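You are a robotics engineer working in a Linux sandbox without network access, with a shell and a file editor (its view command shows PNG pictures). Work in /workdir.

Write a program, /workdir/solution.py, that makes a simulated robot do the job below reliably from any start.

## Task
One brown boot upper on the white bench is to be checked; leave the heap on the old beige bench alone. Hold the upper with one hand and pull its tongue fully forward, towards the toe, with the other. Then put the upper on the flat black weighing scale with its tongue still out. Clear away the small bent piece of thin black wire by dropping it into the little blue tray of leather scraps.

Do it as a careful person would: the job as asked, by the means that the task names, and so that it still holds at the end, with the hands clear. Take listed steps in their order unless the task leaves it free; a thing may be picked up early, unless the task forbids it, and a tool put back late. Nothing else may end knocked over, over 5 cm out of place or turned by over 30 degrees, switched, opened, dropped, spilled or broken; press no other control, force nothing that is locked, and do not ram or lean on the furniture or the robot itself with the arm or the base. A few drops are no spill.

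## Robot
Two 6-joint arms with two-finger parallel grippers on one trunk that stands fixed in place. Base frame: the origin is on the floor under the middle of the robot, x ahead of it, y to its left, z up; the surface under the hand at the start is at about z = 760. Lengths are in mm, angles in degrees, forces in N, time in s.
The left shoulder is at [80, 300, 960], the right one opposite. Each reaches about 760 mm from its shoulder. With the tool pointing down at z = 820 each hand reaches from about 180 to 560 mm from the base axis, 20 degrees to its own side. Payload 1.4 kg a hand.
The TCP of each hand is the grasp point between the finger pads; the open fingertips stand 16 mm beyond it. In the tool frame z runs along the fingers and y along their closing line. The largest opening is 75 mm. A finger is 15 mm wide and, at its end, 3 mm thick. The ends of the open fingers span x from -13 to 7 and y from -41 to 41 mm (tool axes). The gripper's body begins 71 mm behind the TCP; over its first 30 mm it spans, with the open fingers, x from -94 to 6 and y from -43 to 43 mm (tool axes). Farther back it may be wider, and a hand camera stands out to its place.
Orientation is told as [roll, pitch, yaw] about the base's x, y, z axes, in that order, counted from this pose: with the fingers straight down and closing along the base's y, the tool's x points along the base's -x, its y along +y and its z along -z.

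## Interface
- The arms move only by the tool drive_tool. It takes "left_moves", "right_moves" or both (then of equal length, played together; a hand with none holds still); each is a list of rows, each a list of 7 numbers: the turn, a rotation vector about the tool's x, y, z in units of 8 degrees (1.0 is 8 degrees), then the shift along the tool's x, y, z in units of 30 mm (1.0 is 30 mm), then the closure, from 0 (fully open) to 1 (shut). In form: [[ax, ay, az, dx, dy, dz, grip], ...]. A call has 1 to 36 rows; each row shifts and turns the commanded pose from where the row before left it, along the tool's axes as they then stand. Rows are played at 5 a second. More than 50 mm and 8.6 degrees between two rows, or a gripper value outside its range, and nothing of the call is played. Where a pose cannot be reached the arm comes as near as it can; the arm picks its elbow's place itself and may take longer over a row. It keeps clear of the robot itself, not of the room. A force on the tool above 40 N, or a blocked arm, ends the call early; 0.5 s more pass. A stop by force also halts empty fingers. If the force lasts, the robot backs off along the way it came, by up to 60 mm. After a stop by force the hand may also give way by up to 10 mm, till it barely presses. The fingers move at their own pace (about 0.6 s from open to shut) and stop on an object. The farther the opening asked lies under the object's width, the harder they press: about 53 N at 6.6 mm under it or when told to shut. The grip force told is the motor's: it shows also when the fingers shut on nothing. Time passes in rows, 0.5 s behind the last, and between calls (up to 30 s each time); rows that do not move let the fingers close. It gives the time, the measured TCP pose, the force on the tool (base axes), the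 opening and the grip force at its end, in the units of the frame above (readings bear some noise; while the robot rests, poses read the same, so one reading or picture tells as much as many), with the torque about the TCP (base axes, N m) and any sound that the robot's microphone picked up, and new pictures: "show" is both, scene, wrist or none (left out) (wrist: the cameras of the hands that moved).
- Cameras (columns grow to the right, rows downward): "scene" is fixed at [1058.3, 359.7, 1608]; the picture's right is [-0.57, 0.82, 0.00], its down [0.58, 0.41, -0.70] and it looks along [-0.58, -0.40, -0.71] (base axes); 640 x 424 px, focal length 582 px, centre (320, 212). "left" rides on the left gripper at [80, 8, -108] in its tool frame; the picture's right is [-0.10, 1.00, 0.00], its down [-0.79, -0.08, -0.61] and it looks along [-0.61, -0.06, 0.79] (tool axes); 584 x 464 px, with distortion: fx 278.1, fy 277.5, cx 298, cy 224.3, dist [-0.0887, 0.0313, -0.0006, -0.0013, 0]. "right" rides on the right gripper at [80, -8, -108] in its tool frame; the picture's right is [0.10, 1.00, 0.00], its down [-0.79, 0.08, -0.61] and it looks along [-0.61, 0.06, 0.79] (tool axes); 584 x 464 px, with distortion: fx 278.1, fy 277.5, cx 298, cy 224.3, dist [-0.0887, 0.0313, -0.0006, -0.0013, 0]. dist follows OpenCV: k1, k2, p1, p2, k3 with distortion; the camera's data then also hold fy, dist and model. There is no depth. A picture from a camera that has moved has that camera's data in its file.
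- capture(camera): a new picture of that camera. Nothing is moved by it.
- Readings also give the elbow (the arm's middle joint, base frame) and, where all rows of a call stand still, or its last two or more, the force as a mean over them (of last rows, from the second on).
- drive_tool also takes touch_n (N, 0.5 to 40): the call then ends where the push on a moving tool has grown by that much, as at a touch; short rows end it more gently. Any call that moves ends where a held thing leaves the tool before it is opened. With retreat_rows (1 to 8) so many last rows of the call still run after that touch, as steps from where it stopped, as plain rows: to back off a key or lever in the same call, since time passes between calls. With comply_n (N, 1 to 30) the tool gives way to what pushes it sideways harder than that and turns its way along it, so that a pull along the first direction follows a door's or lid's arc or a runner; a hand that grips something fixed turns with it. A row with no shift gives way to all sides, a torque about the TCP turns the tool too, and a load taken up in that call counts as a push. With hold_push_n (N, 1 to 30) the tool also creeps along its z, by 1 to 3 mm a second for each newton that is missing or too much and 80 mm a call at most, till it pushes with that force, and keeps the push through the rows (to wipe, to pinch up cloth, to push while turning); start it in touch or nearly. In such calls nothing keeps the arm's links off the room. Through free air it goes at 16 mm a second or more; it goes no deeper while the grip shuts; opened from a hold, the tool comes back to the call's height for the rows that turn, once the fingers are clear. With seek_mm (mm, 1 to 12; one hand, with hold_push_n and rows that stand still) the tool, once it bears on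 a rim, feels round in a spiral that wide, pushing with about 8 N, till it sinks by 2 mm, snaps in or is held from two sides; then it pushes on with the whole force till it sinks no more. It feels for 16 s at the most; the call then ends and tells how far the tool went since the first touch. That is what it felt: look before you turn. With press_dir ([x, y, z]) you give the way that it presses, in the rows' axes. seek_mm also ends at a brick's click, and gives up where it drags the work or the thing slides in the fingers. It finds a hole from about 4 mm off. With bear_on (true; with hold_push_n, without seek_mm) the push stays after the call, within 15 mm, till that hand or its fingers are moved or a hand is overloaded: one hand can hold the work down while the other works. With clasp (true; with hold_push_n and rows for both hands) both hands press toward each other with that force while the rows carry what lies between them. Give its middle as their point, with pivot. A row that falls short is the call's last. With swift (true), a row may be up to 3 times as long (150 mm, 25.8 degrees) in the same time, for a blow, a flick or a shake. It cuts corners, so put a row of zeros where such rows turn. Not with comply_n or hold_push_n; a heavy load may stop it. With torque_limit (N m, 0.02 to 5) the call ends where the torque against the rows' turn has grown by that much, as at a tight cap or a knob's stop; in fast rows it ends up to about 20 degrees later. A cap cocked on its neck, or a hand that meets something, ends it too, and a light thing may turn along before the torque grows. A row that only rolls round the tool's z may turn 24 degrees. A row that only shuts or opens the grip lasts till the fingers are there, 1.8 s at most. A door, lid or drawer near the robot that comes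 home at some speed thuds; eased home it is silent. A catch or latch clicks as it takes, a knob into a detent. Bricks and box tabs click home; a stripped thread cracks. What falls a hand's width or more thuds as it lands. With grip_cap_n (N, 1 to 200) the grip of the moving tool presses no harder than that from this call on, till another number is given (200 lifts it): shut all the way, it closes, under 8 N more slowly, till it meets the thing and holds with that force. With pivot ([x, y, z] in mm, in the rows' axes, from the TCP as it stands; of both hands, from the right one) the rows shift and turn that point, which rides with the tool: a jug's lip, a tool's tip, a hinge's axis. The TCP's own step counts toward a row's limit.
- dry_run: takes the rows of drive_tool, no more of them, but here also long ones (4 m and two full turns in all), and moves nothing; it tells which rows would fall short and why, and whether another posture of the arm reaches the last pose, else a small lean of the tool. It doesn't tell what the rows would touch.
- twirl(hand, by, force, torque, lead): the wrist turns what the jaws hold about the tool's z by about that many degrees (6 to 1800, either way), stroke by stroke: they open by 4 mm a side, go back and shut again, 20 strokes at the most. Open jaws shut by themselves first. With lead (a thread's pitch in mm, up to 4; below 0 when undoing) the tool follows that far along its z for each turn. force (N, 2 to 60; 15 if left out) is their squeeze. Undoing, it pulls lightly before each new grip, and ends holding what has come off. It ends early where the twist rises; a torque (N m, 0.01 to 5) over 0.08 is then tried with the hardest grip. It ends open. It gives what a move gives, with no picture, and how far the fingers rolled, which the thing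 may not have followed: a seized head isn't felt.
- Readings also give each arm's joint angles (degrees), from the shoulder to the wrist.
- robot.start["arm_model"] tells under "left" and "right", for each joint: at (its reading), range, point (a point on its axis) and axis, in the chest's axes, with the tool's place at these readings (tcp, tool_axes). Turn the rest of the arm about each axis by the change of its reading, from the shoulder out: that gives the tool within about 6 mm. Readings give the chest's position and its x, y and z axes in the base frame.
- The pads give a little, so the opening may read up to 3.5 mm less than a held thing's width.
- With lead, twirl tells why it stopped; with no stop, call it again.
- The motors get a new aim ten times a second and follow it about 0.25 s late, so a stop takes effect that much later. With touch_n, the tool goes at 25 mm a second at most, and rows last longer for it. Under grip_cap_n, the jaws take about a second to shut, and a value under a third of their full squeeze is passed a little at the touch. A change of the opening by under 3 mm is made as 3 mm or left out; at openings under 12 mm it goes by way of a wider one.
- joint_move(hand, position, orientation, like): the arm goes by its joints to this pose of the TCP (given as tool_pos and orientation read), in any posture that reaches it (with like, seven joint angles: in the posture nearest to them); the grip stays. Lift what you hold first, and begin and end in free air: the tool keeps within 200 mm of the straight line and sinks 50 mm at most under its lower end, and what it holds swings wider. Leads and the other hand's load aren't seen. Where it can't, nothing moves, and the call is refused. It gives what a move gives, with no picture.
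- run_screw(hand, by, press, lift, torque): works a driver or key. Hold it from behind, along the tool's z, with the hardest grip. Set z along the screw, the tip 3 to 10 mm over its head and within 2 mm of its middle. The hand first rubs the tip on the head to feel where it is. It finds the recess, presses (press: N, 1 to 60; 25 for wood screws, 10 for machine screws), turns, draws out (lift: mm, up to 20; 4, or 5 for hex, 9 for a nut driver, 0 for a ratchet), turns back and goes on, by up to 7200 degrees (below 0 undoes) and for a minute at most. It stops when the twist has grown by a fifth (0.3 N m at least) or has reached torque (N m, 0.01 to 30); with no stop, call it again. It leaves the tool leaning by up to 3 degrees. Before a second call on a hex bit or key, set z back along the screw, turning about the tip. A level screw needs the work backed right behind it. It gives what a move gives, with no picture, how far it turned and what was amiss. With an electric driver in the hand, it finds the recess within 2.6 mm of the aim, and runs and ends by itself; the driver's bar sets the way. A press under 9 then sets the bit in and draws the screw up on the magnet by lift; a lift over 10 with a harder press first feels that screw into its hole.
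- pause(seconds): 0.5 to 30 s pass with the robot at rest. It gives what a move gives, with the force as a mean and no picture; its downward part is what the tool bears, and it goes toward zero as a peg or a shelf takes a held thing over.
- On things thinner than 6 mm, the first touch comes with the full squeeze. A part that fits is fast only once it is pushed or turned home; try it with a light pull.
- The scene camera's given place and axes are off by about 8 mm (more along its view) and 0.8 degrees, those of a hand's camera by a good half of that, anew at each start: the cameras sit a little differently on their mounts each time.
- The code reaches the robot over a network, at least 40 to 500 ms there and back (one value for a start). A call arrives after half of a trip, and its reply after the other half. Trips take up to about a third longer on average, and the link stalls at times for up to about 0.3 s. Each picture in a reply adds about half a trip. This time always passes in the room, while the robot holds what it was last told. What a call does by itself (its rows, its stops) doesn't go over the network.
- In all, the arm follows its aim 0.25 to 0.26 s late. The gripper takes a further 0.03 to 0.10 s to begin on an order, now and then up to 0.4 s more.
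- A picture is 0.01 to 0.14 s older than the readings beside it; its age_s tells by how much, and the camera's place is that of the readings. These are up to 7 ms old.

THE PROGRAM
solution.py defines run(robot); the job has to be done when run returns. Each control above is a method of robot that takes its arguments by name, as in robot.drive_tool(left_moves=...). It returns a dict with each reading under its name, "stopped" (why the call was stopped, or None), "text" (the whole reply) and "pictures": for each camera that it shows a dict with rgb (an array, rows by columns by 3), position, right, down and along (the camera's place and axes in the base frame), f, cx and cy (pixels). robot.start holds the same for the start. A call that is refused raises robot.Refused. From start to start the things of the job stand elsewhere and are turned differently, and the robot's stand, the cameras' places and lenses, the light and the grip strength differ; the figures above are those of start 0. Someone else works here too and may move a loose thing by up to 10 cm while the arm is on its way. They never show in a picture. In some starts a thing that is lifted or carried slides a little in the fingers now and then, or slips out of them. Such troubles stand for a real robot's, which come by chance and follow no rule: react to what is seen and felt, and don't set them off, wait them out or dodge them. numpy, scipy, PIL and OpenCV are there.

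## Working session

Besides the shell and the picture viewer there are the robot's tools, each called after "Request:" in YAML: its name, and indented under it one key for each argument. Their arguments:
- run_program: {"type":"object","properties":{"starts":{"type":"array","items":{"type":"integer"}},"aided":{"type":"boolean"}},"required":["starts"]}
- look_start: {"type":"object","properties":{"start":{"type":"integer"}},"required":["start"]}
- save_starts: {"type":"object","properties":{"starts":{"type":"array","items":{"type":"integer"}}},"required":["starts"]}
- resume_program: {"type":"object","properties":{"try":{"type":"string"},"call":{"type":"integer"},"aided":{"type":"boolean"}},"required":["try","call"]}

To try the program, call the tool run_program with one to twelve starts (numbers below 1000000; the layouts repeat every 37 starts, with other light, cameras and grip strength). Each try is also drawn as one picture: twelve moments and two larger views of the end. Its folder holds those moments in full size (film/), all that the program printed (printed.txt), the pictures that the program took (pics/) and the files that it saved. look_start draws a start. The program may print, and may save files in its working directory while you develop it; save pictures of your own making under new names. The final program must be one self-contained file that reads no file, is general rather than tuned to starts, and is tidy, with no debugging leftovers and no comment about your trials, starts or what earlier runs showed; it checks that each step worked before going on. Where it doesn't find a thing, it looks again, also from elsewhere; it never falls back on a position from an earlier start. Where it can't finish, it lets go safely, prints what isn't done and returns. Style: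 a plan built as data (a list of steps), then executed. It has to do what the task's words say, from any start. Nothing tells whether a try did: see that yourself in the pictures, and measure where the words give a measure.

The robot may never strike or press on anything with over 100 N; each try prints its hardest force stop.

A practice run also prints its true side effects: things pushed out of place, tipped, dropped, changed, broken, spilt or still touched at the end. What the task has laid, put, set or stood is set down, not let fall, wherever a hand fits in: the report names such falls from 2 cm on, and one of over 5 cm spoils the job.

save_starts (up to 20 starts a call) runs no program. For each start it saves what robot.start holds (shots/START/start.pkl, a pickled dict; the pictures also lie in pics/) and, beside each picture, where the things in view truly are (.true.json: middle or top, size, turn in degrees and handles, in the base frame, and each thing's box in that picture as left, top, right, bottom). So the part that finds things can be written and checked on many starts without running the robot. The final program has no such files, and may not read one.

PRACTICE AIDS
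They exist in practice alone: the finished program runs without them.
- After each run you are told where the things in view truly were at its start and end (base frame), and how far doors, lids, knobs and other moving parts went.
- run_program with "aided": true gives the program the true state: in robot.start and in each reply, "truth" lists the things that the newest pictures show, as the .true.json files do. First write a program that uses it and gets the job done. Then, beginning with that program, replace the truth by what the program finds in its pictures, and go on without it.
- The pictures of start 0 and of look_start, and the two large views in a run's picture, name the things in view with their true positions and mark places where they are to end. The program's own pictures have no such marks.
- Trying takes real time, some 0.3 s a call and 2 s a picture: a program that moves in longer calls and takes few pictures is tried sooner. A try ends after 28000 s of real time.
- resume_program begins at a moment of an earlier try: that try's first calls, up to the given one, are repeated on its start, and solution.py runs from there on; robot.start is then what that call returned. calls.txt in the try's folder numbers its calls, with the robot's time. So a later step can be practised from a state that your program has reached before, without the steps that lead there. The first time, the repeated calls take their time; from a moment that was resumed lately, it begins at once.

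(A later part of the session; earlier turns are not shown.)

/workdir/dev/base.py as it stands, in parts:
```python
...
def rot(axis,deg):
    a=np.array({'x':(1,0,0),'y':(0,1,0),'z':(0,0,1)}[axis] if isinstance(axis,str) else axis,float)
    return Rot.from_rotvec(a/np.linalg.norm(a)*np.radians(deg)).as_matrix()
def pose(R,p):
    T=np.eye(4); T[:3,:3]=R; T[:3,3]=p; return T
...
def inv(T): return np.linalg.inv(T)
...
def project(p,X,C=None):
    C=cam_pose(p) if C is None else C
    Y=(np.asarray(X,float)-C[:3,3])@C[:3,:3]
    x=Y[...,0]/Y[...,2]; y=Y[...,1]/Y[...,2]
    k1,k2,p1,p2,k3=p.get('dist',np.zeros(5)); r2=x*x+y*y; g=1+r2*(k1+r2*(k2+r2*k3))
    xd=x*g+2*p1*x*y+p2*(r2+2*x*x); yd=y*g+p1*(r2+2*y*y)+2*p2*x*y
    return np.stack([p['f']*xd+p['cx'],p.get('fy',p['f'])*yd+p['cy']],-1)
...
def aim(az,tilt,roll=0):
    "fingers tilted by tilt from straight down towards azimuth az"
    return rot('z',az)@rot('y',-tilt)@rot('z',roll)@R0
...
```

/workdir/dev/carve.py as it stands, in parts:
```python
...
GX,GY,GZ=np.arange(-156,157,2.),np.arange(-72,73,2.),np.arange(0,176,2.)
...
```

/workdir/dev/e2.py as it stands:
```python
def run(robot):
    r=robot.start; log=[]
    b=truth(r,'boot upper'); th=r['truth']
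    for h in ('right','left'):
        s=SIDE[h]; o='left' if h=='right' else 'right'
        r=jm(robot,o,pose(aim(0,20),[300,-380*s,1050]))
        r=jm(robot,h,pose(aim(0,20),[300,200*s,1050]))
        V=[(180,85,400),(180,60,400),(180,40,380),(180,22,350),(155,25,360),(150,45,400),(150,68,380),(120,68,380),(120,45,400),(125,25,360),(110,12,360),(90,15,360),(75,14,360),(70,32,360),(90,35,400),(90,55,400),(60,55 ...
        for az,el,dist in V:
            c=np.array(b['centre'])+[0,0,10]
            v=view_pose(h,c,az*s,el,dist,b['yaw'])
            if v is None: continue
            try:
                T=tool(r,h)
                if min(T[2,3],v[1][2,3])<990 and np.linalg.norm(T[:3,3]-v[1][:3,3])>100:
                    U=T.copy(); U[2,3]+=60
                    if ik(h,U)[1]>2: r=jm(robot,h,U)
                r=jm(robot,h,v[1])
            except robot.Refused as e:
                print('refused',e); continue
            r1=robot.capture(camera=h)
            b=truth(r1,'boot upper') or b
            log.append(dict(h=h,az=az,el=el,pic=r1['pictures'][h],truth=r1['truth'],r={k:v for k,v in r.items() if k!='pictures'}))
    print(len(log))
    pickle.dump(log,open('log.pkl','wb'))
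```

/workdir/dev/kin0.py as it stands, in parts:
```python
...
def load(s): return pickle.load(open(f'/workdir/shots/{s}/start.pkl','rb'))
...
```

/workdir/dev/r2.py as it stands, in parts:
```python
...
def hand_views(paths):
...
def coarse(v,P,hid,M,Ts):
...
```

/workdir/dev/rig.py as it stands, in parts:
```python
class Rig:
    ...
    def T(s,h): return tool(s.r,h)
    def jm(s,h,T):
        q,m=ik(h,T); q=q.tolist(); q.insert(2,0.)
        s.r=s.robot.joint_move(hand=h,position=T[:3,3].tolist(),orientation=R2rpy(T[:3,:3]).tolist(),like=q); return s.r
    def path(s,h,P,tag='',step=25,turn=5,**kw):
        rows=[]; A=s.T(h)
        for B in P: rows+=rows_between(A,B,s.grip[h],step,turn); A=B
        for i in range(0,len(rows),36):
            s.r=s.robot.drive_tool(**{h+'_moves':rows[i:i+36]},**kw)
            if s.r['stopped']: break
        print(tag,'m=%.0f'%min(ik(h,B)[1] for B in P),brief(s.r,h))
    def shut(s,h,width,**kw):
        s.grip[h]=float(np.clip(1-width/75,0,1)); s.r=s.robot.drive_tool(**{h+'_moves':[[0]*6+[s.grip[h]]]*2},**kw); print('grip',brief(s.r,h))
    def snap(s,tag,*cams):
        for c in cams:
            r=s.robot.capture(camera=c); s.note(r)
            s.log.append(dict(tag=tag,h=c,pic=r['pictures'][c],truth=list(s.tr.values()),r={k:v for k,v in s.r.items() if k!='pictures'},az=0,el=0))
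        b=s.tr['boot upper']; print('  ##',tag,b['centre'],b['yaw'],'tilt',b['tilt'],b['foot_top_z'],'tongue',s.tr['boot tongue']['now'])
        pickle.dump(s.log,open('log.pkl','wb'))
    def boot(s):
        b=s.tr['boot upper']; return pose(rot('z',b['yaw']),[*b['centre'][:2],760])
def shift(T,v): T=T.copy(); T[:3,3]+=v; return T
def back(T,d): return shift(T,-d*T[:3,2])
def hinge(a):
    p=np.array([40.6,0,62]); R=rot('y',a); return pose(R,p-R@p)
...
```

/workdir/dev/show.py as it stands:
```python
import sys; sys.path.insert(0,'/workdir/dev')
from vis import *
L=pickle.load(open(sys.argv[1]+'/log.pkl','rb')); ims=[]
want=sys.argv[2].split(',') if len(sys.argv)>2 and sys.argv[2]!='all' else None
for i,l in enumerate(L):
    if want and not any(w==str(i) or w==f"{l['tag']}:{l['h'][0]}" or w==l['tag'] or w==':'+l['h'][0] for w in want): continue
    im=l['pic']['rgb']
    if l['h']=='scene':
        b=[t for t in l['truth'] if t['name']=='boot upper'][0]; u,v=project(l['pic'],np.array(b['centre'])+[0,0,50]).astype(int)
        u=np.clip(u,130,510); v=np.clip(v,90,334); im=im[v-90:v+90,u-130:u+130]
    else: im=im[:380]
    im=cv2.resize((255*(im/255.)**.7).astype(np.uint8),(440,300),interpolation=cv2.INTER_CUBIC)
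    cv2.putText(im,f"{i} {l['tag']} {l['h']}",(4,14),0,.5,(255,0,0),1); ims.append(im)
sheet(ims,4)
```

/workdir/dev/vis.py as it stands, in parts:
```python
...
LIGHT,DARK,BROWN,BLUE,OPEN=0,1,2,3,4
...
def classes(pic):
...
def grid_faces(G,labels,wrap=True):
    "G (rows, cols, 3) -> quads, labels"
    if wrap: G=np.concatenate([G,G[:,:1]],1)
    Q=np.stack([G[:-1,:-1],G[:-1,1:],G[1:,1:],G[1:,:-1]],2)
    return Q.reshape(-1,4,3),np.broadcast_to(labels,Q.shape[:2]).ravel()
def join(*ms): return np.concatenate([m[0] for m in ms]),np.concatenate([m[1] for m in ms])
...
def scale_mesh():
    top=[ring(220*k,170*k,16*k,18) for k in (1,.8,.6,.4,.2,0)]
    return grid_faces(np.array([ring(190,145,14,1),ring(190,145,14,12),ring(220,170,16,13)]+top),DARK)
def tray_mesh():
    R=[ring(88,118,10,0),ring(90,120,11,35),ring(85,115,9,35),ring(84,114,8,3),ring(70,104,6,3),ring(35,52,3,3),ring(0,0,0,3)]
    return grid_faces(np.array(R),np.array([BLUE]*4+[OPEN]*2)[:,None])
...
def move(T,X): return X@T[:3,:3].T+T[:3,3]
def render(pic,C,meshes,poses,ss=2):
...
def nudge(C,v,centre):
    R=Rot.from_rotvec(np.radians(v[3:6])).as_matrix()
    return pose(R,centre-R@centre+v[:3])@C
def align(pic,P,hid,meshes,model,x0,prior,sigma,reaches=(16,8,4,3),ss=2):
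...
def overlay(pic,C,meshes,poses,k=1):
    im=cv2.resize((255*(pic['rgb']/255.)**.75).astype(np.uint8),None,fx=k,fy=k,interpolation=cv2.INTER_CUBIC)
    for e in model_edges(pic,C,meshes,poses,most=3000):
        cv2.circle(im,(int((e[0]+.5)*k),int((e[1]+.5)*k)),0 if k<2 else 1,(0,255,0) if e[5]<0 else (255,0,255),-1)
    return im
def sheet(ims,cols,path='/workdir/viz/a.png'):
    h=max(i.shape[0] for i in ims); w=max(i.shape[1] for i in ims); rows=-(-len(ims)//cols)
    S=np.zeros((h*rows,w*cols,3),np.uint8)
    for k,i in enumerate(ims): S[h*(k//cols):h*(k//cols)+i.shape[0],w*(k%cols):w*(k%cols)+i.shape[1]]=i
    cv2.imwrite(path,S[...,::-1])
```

```bash
cd /workdir; d=$(ls -d runs/*start26|tail -1); echo $d; sed -n 17,28p $d/printed.txt | cut -c1-200; python3 dev/show.py $d "pre tongue:r,at tongue:r,pinched:r,pinched:s,pull 45:s,pull 82:s,let go:r,away:s"
```

```text
runs/007_start26
lower m=9 t=24.8 l p=[447.7, 66.3, 865.9] o=[0.6, -9.6, -142.2] F=[0.9, -0.4, 0.6] M=[0.05, 0.16, -0.03] w=33.6 g=54.9 stop=None
  ## down [519.0, -41.0, 829.0] -54.0 tilt 1 [758.0, 899.0] tongue -0.0
[(21, 60, 0), (9, 45, 0), (-56, 30, 180), (-58, 60, 180)]
  ## pre tongue [519.0, -41.0, 829.0] -54.0 tilt 1 [758.0, 899.0] tongue -0.0
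grip t=29.0 r p=[446.7, -85.5, 964.1] o=[-0.6, -60.9, 36.3] F=[-0.2, -1.0, 2.4] M=[0.01, 0.0, -0.02] w=55.0 g=0.1 stop=None
to tongue m=61 t=32.0 r p=[473.3, -63.6, 932.9] o=[0.1, -59.8, 36.3] F=[1.9, 0.1, 0.2] M=[0.01, 0.02, 0.03] w=55.0 g=0.1 stop=stopped in row 3 (right hand): the force on the tool changed by as much as
  ## at tongue [529.0, -32.0, 829.0] -53.0 tilt 2 [758.0, 900.0] tongue -0.0
grip t=37.5 r p=[470.6, -61.2, 934.3] o=[1.4, -59.8, 35.5] F=[0.9, 1.6, 0.1] M=[0.03, 0.08, 0.01] w=0.0 g=0.6 stop=None
  ## pinched [532.0, -30.0, 829.0] -52.0 tilt 2 [758.0, 900.0] tongue 4.0
pull 15 m=57 t=40.1 r p=[488.1, -89.9, 943.7] o=[27.5, -56.8, 12.5] F=[-2.9, 0.3, 1.4] M=[-0.13, -0.02, -0.04] w=0.0 g=0.9 stop=None
  ## pull 15 [532.0, -31.0, 829.0] -52.0 tilt 2 [758.0, 900.0] tongue 4.0
pull 30 m=49 t=42.5 r p=[507.1, -112.4, 944.2] o=[50.0, -48.2, -4.9] F=[-8.0, -0.5, -1.5] M=[-0.08, -0.1, -0.03] w=0.0 g=1.5 stop=None
```

View /workdir/viz/a.png

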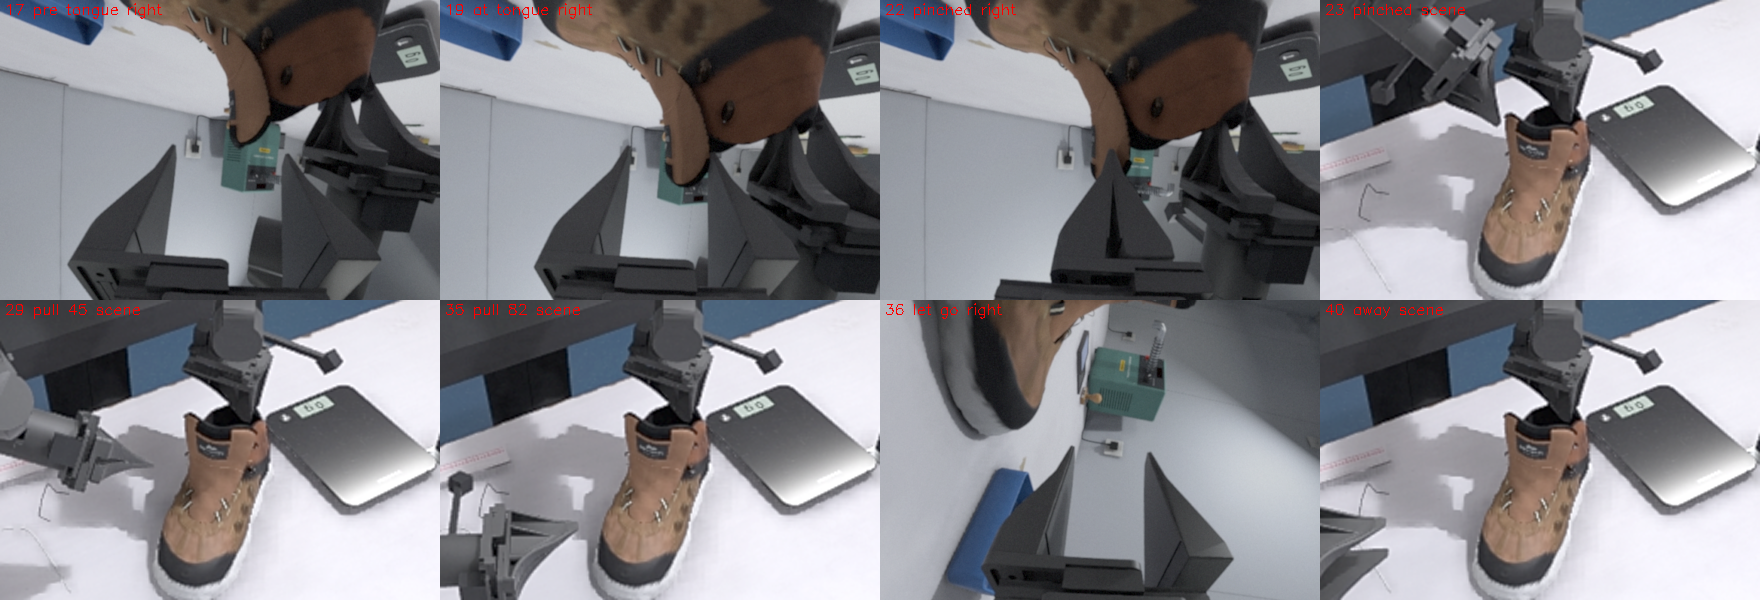

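```bash
cd /workdir; sed -n 20,30p runs/007_start26/calls.txt | tr '\n' ';'; cat > dev/e4.py <<'E'
def run(robot):
    g=Rig(robot); g.snap('start','scene','left')
    B=g.boot(); h='right'
    G=B@pose(aim(90,55,0),[-16,-18,152])
    g.jm(h,back(G,90)); g.shut(h,72); g.snap('pre tongue',h,'scene')
    g.path(h,[G],'to tongue',touch_n=10); g.snap('at tongue',h,'scene')
    g.shut(h,0,grip_cap_n=20); g.snap('pinched',h,'scene')
    G=g.T(h)
    for a in (15,30,45,60,75,85):
        g.path(h,[B@hinge(a)@inv(B)@G],f'pull {a}',step=8,turn=4); g.snap(f'pull {a}',h,'scene')
    g.shut(h,60); g.snap('let go',h,'scene'); g.path(h,[back(g.T(h),70)]); g.snap('away',h,'left','scene')
    robot.pause(seconds=20); g.snap('later','scene')
E
cat dev/base.py dev/rig.py dev/e4.py > solution.py
```

```text
20 17.5 s drive_tool;21 17.7 s capture;22 18.0 s capture;23 21.9 s drive_tool;24 22.1 s capture;25 22.4 s capture;26 24.8 s drive_tool;27 25.1 s capture;28 25.4 s capture;29 26.9 s joint_move;30 27.2 s capture;
```

Request:
resume_program:
  try: "007_start26"
  call: 26
  aided: true

```text
start 26: the program ran to its end; ended at 78 s after 39 calls; force stops 0; side effects: upper held is still touched; picture: runs/008_start26/film.png
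truly, at the start (base frame, mm): boot upper middle [459.0, 10.0, 827.0], turned -10.0 degrees; boot tongue middle [461.0, 8.0, 869.0], turned to -0.0 degrees (shut 0.0, open 75.0); kitchen scale pan top [534.0, 210.0, 778.0], turned -90.0 degrees; bent wire tie middle [400.0, -216.0, 774.0], turned 125.0 degrees; scrap tray middle [709.0, -209.0, 777.0], turned 172.0 degrees; strip of arrow stickers middle [313.0, -245.0, 764.0], its own corners [[298.0, -156.0, 760.0], [282.0, -330.0, 760.0], [325.0, -334.0, 771.0], [341.0, -160.0, 771.0]], 89% lying open; kitchen scale tare button middle [430.0, 155.0, 779.0], slid to -0.0 (shut 0.0, open 2.0); kitchen scale middle [516.0, 210.0, 769.0], turned -90.0 degrees; long white string middle [419.0, -386.0, 761.0]; zero key middle [610.0, 333.0, 816.0], slid to -0.0 (shut 0.0, open 6.0); count key middle [610.0, 365.0, 816.0], slid to -0.0 (shut 0.0, open 6.0)
truly, at the end (base frame, mm): boot upper middle [536.0, -39.0, 831.0], turned -52.0 degrees; boot tongue middle [579.0, -102.0, 875.0], turned to 75.0 degrees (shut 0.0, open 75.0); kitchen scale pan top [534.0, 210.0, 778.0], turned -90.0 degrees; bent wire tie middle [400.0, -216.0, 774.0], turned 125.0 degrees; scrap tray middle [709.0, -209.0, 777.0], turned 172.0 degrees; kitchen scale tare button middle [430.0, 155.0, 779.0], slid to -0.0 (shut 0.0, open 2.0); leather offcut middle [696.0, -244.0, 765.0], turned -180.0 degrees; leather offcut middle [707.0, -221.0, 765.0], turned 163.0 degrees; leather offcut middle [702.0, -197.0, 765.0], turned 174.0 degrees; kitchen scale middle [516.0, 210.0, 769.0], turned -90.0 degrees; leather offcut middle [712.0, -174.0, 765.0], turned 172.0 degrees; long white string middle [419.0, -386.0, 761.0]; white string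 scrap middle [741.0, -389.0, 762.0]; strip of arrow stickers middle [313.0, -245.0, 764.0], its own corners [[298.0, -156.0, 760.0], [282.0, -330.0, 760.0], [325.0, -334.0, 771.0], [341.0, -160.0, 771.0]], 89% lying open; zero key middle [610.0, 333.0, 816.0], slid to -0.0 (shut 0.0, open 6.0); count key middle [610.0, 365.0, 816.0], slid to -0.0 (shut 0.0, open 6.0)
truly, parts that move: boot tongue turns from 0 (shut) to 75 (open) degrees: -0 at the start, -0 to 75 on the way, 75 at the end; kitchen scale tare button slides from 0 (shut) to 2 (open) mm: -0 at the start, -0 to -0 on the way, -0 at the end; zero key slides from 0 (shut) to 6 (open) mm: -0 at the start, -0 to -0 on the way, -0 at the end; count key slides from 0 (shut) to 6 (open) mm: -0 at the start, -0 to -0 on the way, -0 at the end
  ## start [519.0, -41.0, 829.0] -54.0 tilt 1 [758.0, 899.0] tongue -0.0
grip t=28.1 r p=[436.2, -82.7, 967.0] o=[-0.6, -55.4, 36.1] F=[-0.5, 0.5, 2.2] M=[-0.02, 0.02, -0.07] w=72.0 g=0.1 stop=None
  ## pre tongue [519.0, -41.0, 828.0] -54.0 tilt 1 [758.0, 899.0] tongue -0.0
to tongue m=64 t=32.6 r p=[482.2, -47.1, 917.3] o=[0.0, -54.6, 36.5] F=[-3.8, -3.5, -0.1] M=[-0.04, 0.03, 0.08] w=72.0 g=0.1 stop=None
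  ## at tongue [520.0, -41.0, 828.0] -54.0 tilt 1 [758.0, 899.0] tongue -0.0
grip t=37.8 r p=[485.1, -45.6, 920.4] o=[1.2, -55.0, 34.3] F=[-5.5, -0.9, 0.7] M=[-0.01, 0.03, -0.32] w=23.5 g=15.9 stop=None
  ## pinched [523.0, -39.0, 828.0] -53.0 tilt 1 [758.0, 898.0] tongue 2.5
pull 15 m=66 t=40.0 r p=[500.6, -66.9, 930.4] o=[25.2, -51.7, 14.6] F=[-4.6, -0.9, 1.4] M=[-0.11, 0.11, -0.21] w=22.3 g=16.0 stop=None
  ## pull 15 [524.0, -39.0, 828.0] -53.0 tilt 1 [758.0, 898.0] tongue 18.1
pull 30 m=52 t=42.6 r p=[517.8, -92.6, 933.5] o=[45.2, -43.2, 0.0] F=[-7.2, -1.0, 0.7] M=[-0.14, 0.17, -0.26] w=21.6 g=16.5 stop=None
  ## pull 30 [524.0, -38.0, 828.0] -53.0 tilt 1 [758.0, 899.0] tongue 35.2
pull 45 m=38 t=45.5 r p=[533.4, -114.7, 928.5] o=[59.8, -33.2, -9.5] F=[-9.0, 0.0, -0.7] M=[-0.08, 0.2, -0.07] w=20.9 g=16.2 stop=None
  ## pull 45 [528.0, -37.0, 829.0] -53.0 tilt 2 [759.0, 900.0] tongue 50.9
pull 60 m=27 t=47.7 r p=[550.6, -134.6, 917.7] o=[71.6, -21.8, -14.9] F=[0.5, -0.2, -0.8] M=[-0.17, 0.45, 0.13] w=20.4 g=16.5 stop=None
  ## pull 60 [533.0, -34.0, 830.0] -53.0 tilt 3 [759.0, 901.0] tongue 66.3
pull 75 m=17 t=49.9 r p=[567.8, -144.0, 908.6] o=[81.9, -13.1, -16.9] F=[-4.5, 2.5, 2.5] M=[-0.74, 0.21, -0.17] w=21.1 g=21.8 stop=None
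  ## pull 75 [545.0, -30.0, 832.0] -51.0 tilt 6 [760.0, 905.0] tongue 75.0
pull 85 m=13 t=52.0 r p=[568.1, -151.5, 905.0] o=[88.6, -7.9, -14.9] F=[-1.1, 6.0, 2.6] M=[-0.64, -0.03, -0.36] w=24.0 g=22.3 stop=None
  ## pull 85 [547.0, -33.0, 833.0] -51.0 tilt 7 [759.0, 907.0] tongue 75.0
grip t=53.9 r p=[579.6, -181.6, 900.3] o=[88.3, -7.2, -19.6] F=[-5.9, 0.7, 2.7] M=[0.01, -0.13, 0.04] w=59.8 g=0.0 stop=None
  ## let go [538.0, -38.0, 831.0] -52.0 tilt 4 [760.0, 902.0] tongue 75.0
 m=4 t=55.9 r p=[556.8, -243.2, 882.9] o=[87.4, -3.9, -20.0] F=[5.2, -1.6, -3.0] M=[-0.02, 0.04, -0.06] w=59.8 g=0.0 stop=None
  ## away [537.0, -39.0, 831.0] -52.0 tilt 4 [760.0, 902.0] tongue 75.0
  ## later [536.0, -39.0, 831.0] -52.0 tilt 4 [760.0, 902.0] tongue 75.0
```

```bash
cd /workdir; d=$(ls -d runs/*|tail -1); echo $d; head -8 $d/printed.txt | cut -c1-200; python3 dev/show.py $d "at tongue:r,pinched:r,pinched:s,pull 45:s,pull 85:s,let go:r,away:s,away:l"
```

```text
runs/008_start26
  ## start [519.0, -41.0, 829.0] -54.0 tilt 1 [758.0, 899.0] tongue -0.0
grip t=28.1 r p=[436.2, -82.7, 967.0] o=[-0.6, -55.4, 36.1] F=[-0.5, 0.5, 2.2] M=[-0.02, 0.02, -0.07] w=72.0 g=0.1 stop=None
  ## pre tongue [519.0, -41.0, 828.0] -54.0 tilt 1 [758.0, 899.0] tongue -0.0
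to tongue m=64 t=32.6 r p=[482.2, -47.1, 917.3] o=[0.0, -54.6, 36.5] F=[-3.8, -3.5, -0.1] M=[-0.04, 0.03, 0.08] w=72.0 g=0.1 stop=None
  ## at tongue [520.0, -41.0, 828.0] -54.0 tilt 1 [758.0, 899.0] tongue -0.0
grip t=37.8 r p=[485.1, -45.6, 920.4] o=[1.2, -55.0, 34.3] F=[-5.5, -0.9, 0.7] M=[-0.01, 0.03, -0.32] w=23.5 g=15.9 stop=None
  ## pinched [523.0, -39.0, 828.0] -53.0 tilt 1 [758.0, 898.0] tongue 2.5
pull 15 m=66 t=40.0 r p=[500.6, -66.9, 930.4] o=[25.2, -51.7, 14.6] F=[-4.6, -0.9, 1.4] M=[-0.11, 0.11, -0.21] w=22.3 g=16.0 stop=None
```

View /workdir/viz/a.png

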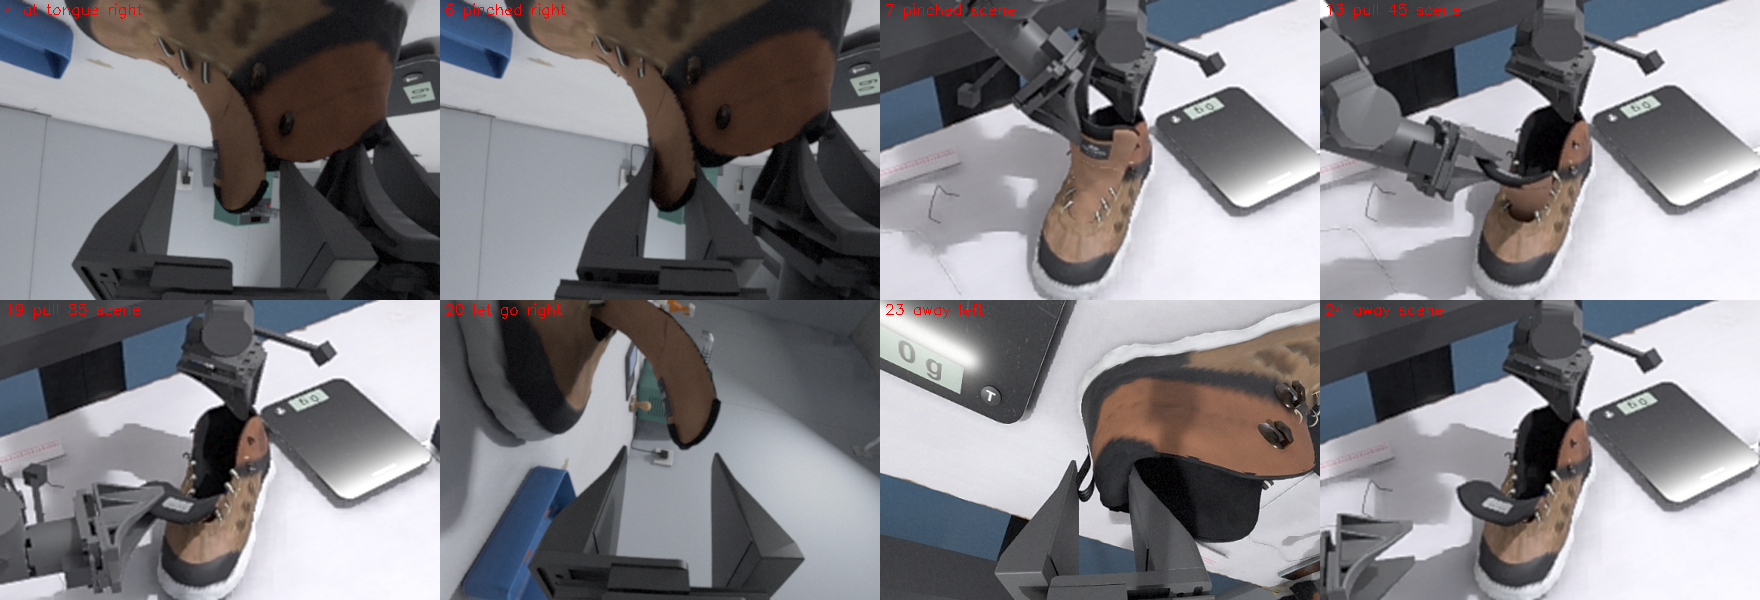

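```bash
cd /workdir; tail -2 runs/008_start26/calls.txt; python3 - <<'E'
s=open('dev/e2.py').read()
s=s.replace("    r=robot.start; log=[]\n","""    g=Rig(robot); g.path('right',[shift(g.T('right'),[-40,0,100])]); g.shut('left',60); g.path('left',[back(g.T('left'),110)]); g.shut('left',75); g.shut('right',75); g.snap('free','scene')
    r=robot.capture(camera='scene'); log=[]
""")
open('dev/e5.py','w').write(s)
E
cat dev/base.py dev/rig.py dev/views.py dev/e5.py > solution.py
```

```text
64 77.5 s pause
65 77.7 s capture
```

Request:
resume_program:
  try: "008_start26"
  call: 63
  aided: true

```text
start 26: the program ran to its end; ended at 122 s after 71 calls; force stops 0; side effects: none; picture: runs/009_start26/film.png
truly, at the start (base frame, mm): boot upper middle [459.0, 10.0, 827.0], turned -10.0 degrees; boot tongue middle [461.0, 8.0, 869.0], turned to -0.0 degrees (shut 0.0, open 75.0); kitchen scale pan top [534.0, 210.0, 778.0], turned -90.0 degrees; bent wire tie middle [400.0, -216.0, 774.0], turned 125.0 degrees; scrap tray middle [709.0, -209.0, 777.0], turned 172.0 degrees; strip of arrow stickers middle [313.0, -245.0, 764.0], its own corners [[298.0, -156.0, 760.0], [282.0, -330.0, 760.0], [325.0, -334.0, 771.0], [341.0, -160.0, 771.0]], 89% lying open; kitchen scale tare button middle [430.0, 155.0, 779.0], slid to -0.0 (shut 0.0, open 2.0); kitchen scale middle [516.0, 210.0, 769.0], turned -90.0 degrees; long white string middle [419.0, -386.0, 761.0]; zero key middle [610.0, 333.0, 816.0], slid to -0.0 (shut 0.0, open 6.0); count key middle [610.0, 365.0, 816.0], slid to -0.0 (shut 0.0, open 6.0)
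truly, at the end (base frame, mm): boot upper middle [538.0, -38.0, 827.0], turned -51.0 degrees; boot tongue middle [586.0, -98.0, 871.0], turned to 75.0 degrees (shut 0.0, open 75.0); kitchen scale pan top [534.0, 210.0, 778.0], turned -90.0 degrees; bent wire tie middle [400.0, -216.0, 774.0], turned 125.0 degrees; scrap tray middle [709.0, -209.0, 777.0], turned 172.0 degrees; long white string middle [419.0, -386.0, 761.0]; strip of arrow stickers middle [313.0, -245.0, 764.0], its own corners [[298.0, -156.0, 760.0], [282.0, -330.0, 760.0], [325.0, -334.0, 771.0], [341.0, -160.0, 771.0]], 89% lying open; kitchen scale tare button middle [430.0, 155.0, 779.0], slid to -0.0 (shut 0.0, open 2.0); kitchen scale middle [516.0, 210.0, 769.0], turned -90.0 degrees; mobile phone middle [394.0, -591.0, 765.0], turned -88.0 degrees; leather offcut middle [712.0, -174.0, 765.0], turned 172.0 degrees; leather offcut middle [702.0, -197.0, 765.0], turned 174.0 degrees; leather offcut middle [707.0, -221.0, 765.0], turned 163.0 degrees; leather offcut middle [696.0, -244.0, 765.0], turned -180.0 degrees; zero key middle [610.0, 333.0, 816.0], slid to -0.0 (shut 0.0, open 6.0); boot upper middle [409.0, -777.0, 915.0], turned -50.0 degrees
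truly, parts that move: boot tongue turns from 0 (shut) to 75 (open) degrees: -0 at the start, -0 to 75 on the way, 75 at the end; kitchen scale tare button slides from 0 (shut) to 2 (open) mm: -0 at the start, -0 to -0 on the way, -0 at the end; zero key slides from 0 (shut) to 6 (open) mm: -0 at the start, -0 to -0 on the way, -0 at the end; count key slides from 0 (shut) to 6 (open) mm: -0 at the start, -0 to -0 on the way, -0 at the end; boot tongue turns from 0 (shut) to 75 (open) degrees: 75 at the start, 75 to 75 on the way, 75 at the end; boot tongue turns from -50 (shut) to 20 (open) degrees: -0 at the start, -0 to -0 on the way, -0 at the end
 m=4 t=58.5 r p=[517.8, -245.2, 986.1] o=[87.5, -4.8, -20.0] F=[6.0, -1.5, -2.3] M=[0.0, -0.01, -0.05] w=59.8 g=0.0 stop=None
grip t=59.8 l p=[455.6, 66.3, 865.2] o=[1.7, -8.4, -141.8] F=[-1.5, 1.1, -1.0] M=[-0.01, -0.03, 0.06] w=59.5 g=0.0 stop=None
 m=-8 t=61.5 l p=[462.0, 76.3, 953.1] o=[2.2, -8.9, -142.6] F=[-0.7, 0.4, 0.4] M=[0.01, -0.06, 0.05] w=59.5 g=0.0 stop=None
grip t=62.9 l p=[461.2, 76.4, 950.3] o=[1.9, -8.9, -142.6] F=[1.5, -2.2, 1.3] M=[-0.03, 0.03, -0.01] w=74.4 g=0.1 stop=None
grip t=64.2 r p=[516.7, -245.3, 986.3] o=[87.6, -4.9, -20.0] F=[3.8, -1.6, 1.5] M=[-0.05, 0.05, -0.04] w=74.9 g=0.1 stop=None
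  ## free [538.0, -38.0, 827.0] -51.0 tilt 0 [760.0, 894.0] tongue 75.0
29
```

```bash
cd /workdir; cat > dev/bootm.py <<'E'
from vis import *
from scipy.interpolate import CubicSpline
PIVOT=np.array([40.6,0,62.])
def hinge(a):
    R=rot('y',a); return pose(R,PIVOT-R@PIVOT)
def spline(n,m,closed=False):
    "weights (m+1, n)"
    I=np.eye(n)
    if closed: return CubicSpline(np.arange(n+1),np.r_[I,I[:1]],bc_type='periodic')(np.linspace(0,n,m+1))
    return CubicSpline(np.arange(n),I,bc_type='natural')(np.linspace(0,n-1,m+1))
NB=(28,144); NT=(24,18)
def body_grid(C):
    G=np.einsum('ai,bj,ijk->abk',spline(C.shape[0],NB[0]),spline(C.shape[1],NB[1],True),C)
    rim=G[-1]; pit=[rim*[1,k,1]+[0,0,-d] for k,d in ((.85,0),(.7,12),(0,25))]
    return np.concatenate([G,pit])
def tongue_grids(C):
    G=np.einsum('ai,bj,ijk->abk',spline(C.shape[0],NT[0]),spline(C.shape[1],NT[1]),C)
    N=np.cross(np.gradient(G,axis=1),np.gradient(G,axis=0)); N/=np.linalg.norm(N,axis=2,keepdims=True)
    pad=np.zeros(G.shape[:2]+(1,)); pad[1:-1,1:-1]=3.5
    return G+pad*N,(G-pad*N)[:,::-1]
def meshes(Cb,Ct,Lb,Lt):
    body=grid_faces(body_grid(Cb),np.r_[Lb,np.full((3,NB[1]),DARK)],False)
    f,b=tongue_grids(Ct)
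    return body,join(grid_faces(f,Lt,False),grid_faces(b,DARK,False))
def face_weights(Cb,Ct):
    def fw(A,B):
        A=(A[1:]+A[:-1])/2;B=(B[1:]+B[:-1])/2; return np.einsum('ai,bj->abij',A,B).reshape(len(A),len(B),-1)
    A=spline(Cb.shape[0],NB[0]); A=np.r_[A,A[-1:],A[-1:],A[-1:]]
    Wb=fw(A,spline(Cb.shape[1],NB[1],True)); Wt=fw(spline(Ct.shape[0],NT[0]),spline(Ct.shape[1],NT[1]))
    Wb=Wb.reshape(-1,Wb.shape[2]); Wt=np.r_[Wt.reshape(-1,Wt.shape[2]),Wt[:,::-1].reshape(-1,Wt.shape[2])]
    from scipy.linalg import block_diag
    return block_diag(Wb,Wt)
E
cat > dev/r3.py <<'E'
import sys; sys.path.insert(0,'/workdir/dev')
from bootm import *
from r2 import hand_views,coarse,GX,GY,GZ
import vis
np.set_printoptions(precision=1,suppress=True,linewidth=170)
def init():
    F=np.load('dev/hull1.npy')
    L=[(132,6,34),(124,27,31),(103,44,26),(75,50,21),(45,50,19),(15,49,19),(-15,46,19),(-45,41,20),(-72,40,21),(-97,39,23),(-118,33,24),(-132,19,25),(-138,0,26)]
    Rr=[(122,-14,31),(101,-34,26),(75,-47,21),(45,-52,19),(15,-50,19),(-15,-47,19),(-45,-45,20),(-72,-44,21),(-97,-42,23),(-118,-35,24),(-132,-20,25)]
    O=[(54,0,66),(51,10,66),(43,18,68),(30,24,74),(14,28,84),(-4,31,98),(-22,33,120),(-42,34,133),(-66,33,131),(-90,31,120),(-108,25,113),(-121,14,112),(-126,0,112)]
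    b=np.array(L+Rr[::-1],float); t=np.array(O+[(x,-y,z) for x,y,z in O[-2:0:-1]],float)
    Cb=b+np.linspace(0,1,6)[:,None,None]*(t-b)
    for i in range(1,5):
        for j in range(24):
            c=np.array([np.clip(Cb[i,j,0],-90,70),0,max(25,Cb[i,j,2]-20)]); d=Cb[i,j]-c; d/=np.linalg.norm(d)
            s=np.arange(-6,16,.5); P=Cb[i,j]+s[:,None]*d; f=ndi.map_coordinates(F,((P-[GX[0],GY[0],GZ[0]])/2).T,order=1,cval=2)
            k=np.argmax(f>1) if (f>1).any() else len(s)-1
            if not(i>=3 and j in(4,5,6,18,19,20)): Cb[i,j]=P[k]+d*1.5
    rows=[(52,66,13,3,1),(30,79,22,7,6),(13,97,31,15,6),(3,118,39,22,4),(-2,142,44,24,1),(-4,166,41,20,0)]
    Ct=np.array([[(x-bx*u*u,hw*u,z-bz*u*u) for u in np.linspace(-1,1,5)] for x,z,hw,bx,bz in rows])
    return Cb,Ct
def vote(V,Cb,Ct):
    M=meshes(Cb,Ct,DARK+np.zeros(NB,int),DARK); n=len(M[0][1])+len(M[1][1]); acc=np.zeros((n,2))
    for v in V:
        Ts=[v['O']['boot'],v['O']['boot']@hinge(v['ang'])]; ids=render(v['pic'],v['C'],M,Ts,1)[0]; ok=(ids>=0)&~v['hid']
        Q=np.concatenate([move(T,m[0]) for m,T in zip(M,Ts)]); N=np.cross(Q[:,2]-Q[:,0],Q[:,3]-Q[:,1]); d=v['C'][:3,3]-Q.mean(1)
        w=np.clip((N*d).sum(1)/np.linalg.norm(d,axis=1)/(np.linalg.norm(N,axis=1)+1e-9),0,1)**2*(3 if v['ang'] else 1)
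        for k,c in enumerate((DARK,BROWN)): acc[:,k]+=np.bincount(ids[ok],v['P'][...,c][ok],n)*w
    def lab(a,mode):
        a=ndi.gaussian_filter(a/(a.sum(2,keepdims=True)+1),(.7,.7,0),mode=('nearest',mode,'nearest')); return np.where(a[...,1]>a[...,0],BROWN,DARK)
    nb=len(M[0][1]); return lab(acc[:NB[0]*NB[1]].reshape(*NB,2),'wrap'),lab(acc[nb:nb+NT[0]*NT[1]].reshape(*NT,2),'nearest')
def fitview(v,M,reaches):
    O=v['O']; Ms=list(M)+[m for n,m in (('scale',vis.scale_mesh()),('tray',vis.tray_mesh())) if n in O]
    Ts=[O['boot'],O['boot']@hinge(v['ang'])]+[O[n] for n in('scale','tray') if n in O]
    P=v['P'].astype(np.float32)/255; C0=v['C0']
    if 'x' not in v: v['x'],v['c']=coarse(v,P,v['hid'],Ms,Ts); reaches=(16,10,6,4)
    sg=np.array([8,8,8,.6,.6,.6] if v['kind']=='scene' else [9,9,9,3,3,3])
    model=lambda x:(nudge(C0,x,v['c']),Ts)
    v['x'],I=align(v['pic'],P,v['hid'],Ms,model,v['x'],np.zeros(6),sg,reaches)
    v['C']=model(v['x'])[0]; v['fit']=I['fit']; v['sg']=sg; return I,Ts,Ms
def diff2(n,closed):
    D=np.eye(n)-.5*np.roll(np.eye(n),1,1)-.5*np.roll(np.eye(n),-1,1); return D if closed else D[1:-1]
def load_all():
    S=pickle.load(open('dev/scene_views.pkl','rb')); H=pickle.load(open('dev/hand_views.pkl','rb'))
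    for v in S:
        d=v['C']@inv(v['C0']); v['c']=v['C0'][:3,3]; v['x']=np.r_[v['C'][:3,3]-v['c'],np.degrees(Rot.from_matrix(d[:3,:3]).as_rotvec())]
    N=hand_views(['runs/009_start26/log.pkl']); V=S+H+N
    for v in V:
        P,v['hid'],_=classes(v['pic']); v['P']=(P*255).astype(np.uint8); v['ang']=75 if v['s']=='runs/009_start26/log.pkl' else 0
    return V
if __name__=='__main__':
    V=load_all(); Cb,Ct=init(); c0=np.r_[Cb.reshape(-1,3),Ct.reshape(-1,3)]; c=c0.copy(); nb=Cb.size//3; W=face_weights(Cb,Ct)
    from scipy.linalg import block_diag
    D=block_diag(np.r_[np.kron(diff2(6,0),np.eye(24)),np.kron(np.eye(6),diff2(24,1))],np.r_[np.kron(diff2(6,0),np.eye(5)),np.kron(np.eye(6),diff2(5,0))])
    Hp=np.kron(D.T@D/1.2**2+np.eye(len(c))/6**2,np.eye(3))
    for it,reach in enumerate((8,8,6,6,5,4,4,3,3,3)):
        Cb,Ct=c[:nb].reshape(Cb.shape),c[nb:].reshape(Ct.shape)
        Lb,Lt=vote([v for v in V if 'C' in v and v.get('fit',1)>.45],Cb,Ct); M=meshes(Cb,Ct,Lb,Lt)
        pickle.dump((Cb,Ct,Lb,Lt),open('dev/model.pkl','wb'))
        Hs=Hp.copy(); g=Hp@(c-c0).ravel(); R=[]
        for v in V:
            if it==3 and v['kind']!='scene' and v['fit']<.5: del v['x']
            I,Ts,Ms=fitview(v,M,(reach,))
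            if I['fit']<.35: continue
            E=I['E']; own=E[:,7].astype(int); T=np.array(Ts)[own]; X=np.einsum('nij,nj->ni',T[:,:3,:3],I['Xl'])+T[:,:3,3]
            f=lambda X,C:(project(v['pic'],X,C)*E[:,2:4]).sum(1)
            r0=f(X,v['C']); Jc=np.stack([(f(X,nudge(v['C0'],v['x']+.05*e,v['c']))-r0)/.05 for e in np.eye(6)],1)
            Jx=np.stack([(f(X+.1*T[:,:3,k],v['C'])-r0)/.1 for k in range(3)],1)
            fi=E[:,8].astype(int); Js=(W[np.minimum(fi,len(W)-1)][:,:,None]*Jx[:,None,:]*(own<2)[:,None,None]).reshape(len(E),-1)
            e=I['e']; w=I['w']/(1+(e/(reach*.5))**2)**2/8*(2 if v['ang'] else 1)
            A=Jc.T@(Jc*w[:,None])+np.diag(v['sg']**-2.); Bm=Js.T@(Jc*w[:,None]); gc=Jc.T@(w*e)+v['x']/v['sg']**2
            Hs+=Js.T@(Js*w[:,None])-Bm@np.linalg.solve(A,Bm.T); g+=Js.T@(w*e)-Bm@np.linalg.solve(A,gc)
            R.append(e[(own<2)&(I['w']>0)])
        dc=-np.linalg.solve(Hs,g).reshape(-1,3); c=c+dc; R=np.concatenate(R)
        print(it,'fit',np.percentile([v['fit'] for v in V],[5,25,50,90])*100,'mad %.2f'%np.median(np.abs(R)),'step %.1f %.1f'%(np.abs(dc).mean(),np.abs(dc).max()),flush=True)
    for v in V: del v['P'],v['hid']
    pickle.dump(V,open('dev/all_views.pkl','wb'))
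    x=np.array([v['x'] for v in V if v['kind']!='scene']); print(x.mean(0),x.std(0))
    ims=[]
    for i in (37+4,37+26+24,37+26+11,37+10,len(V)-3,len(V)-18):
        v=V[i]; ims.append(overlay(v['pic'],v['C'],M,[v['O']['boot'],v['O']['boot']@hinge(v['ang'])],2)[:560,240:900])
    sheet(ims,3)
E
export OMP_NUM_THREADS=1 OPENBLAS_NUM_THREADS=1; time python3 dev/r3.py
```

```text
0 fit [55.  61.3 66.2 73.9] mad 1.17 step 1.3 5.5
1 fit [65.2 73.5 78.4 86.2] mad 0.77 step 0.8 5.8
2 fit [67.8 75.8 80.9 88.1] mad 0.65 step 0.4 2.0
3 fit [67.1 76.2 81.2 88.8] mad 0.61 step 0.3 1.6
4 fit [67.9 76.3 81.1 88.9] mad 0.59 step 0.2 1.1
5 fit [67.6 76.7 81.2 88.9] mad 0.56 step 0.2 0.8
6 fit [66.9 76.4 80.9 88.3] mad 0.56 step 0.1 0.8
7 fit [67.  76.  80.5 88.3] mad 0.54 step 0.2 1.2
8 fit [66.4 75.6 80.3 88.5] mad 0.55 step 0.1 0.7
9 fit [66.  75.2 80.1 88.4] mad 0.54 step 0.1 0.7
[-0.1  0.4  1.8  0.3  0.8 -0.4] [5.8 6.5 5.3 2.3 2.1 1.4]
real	3m25.702s
user	3m10.275s
sys	0m16.697s
```

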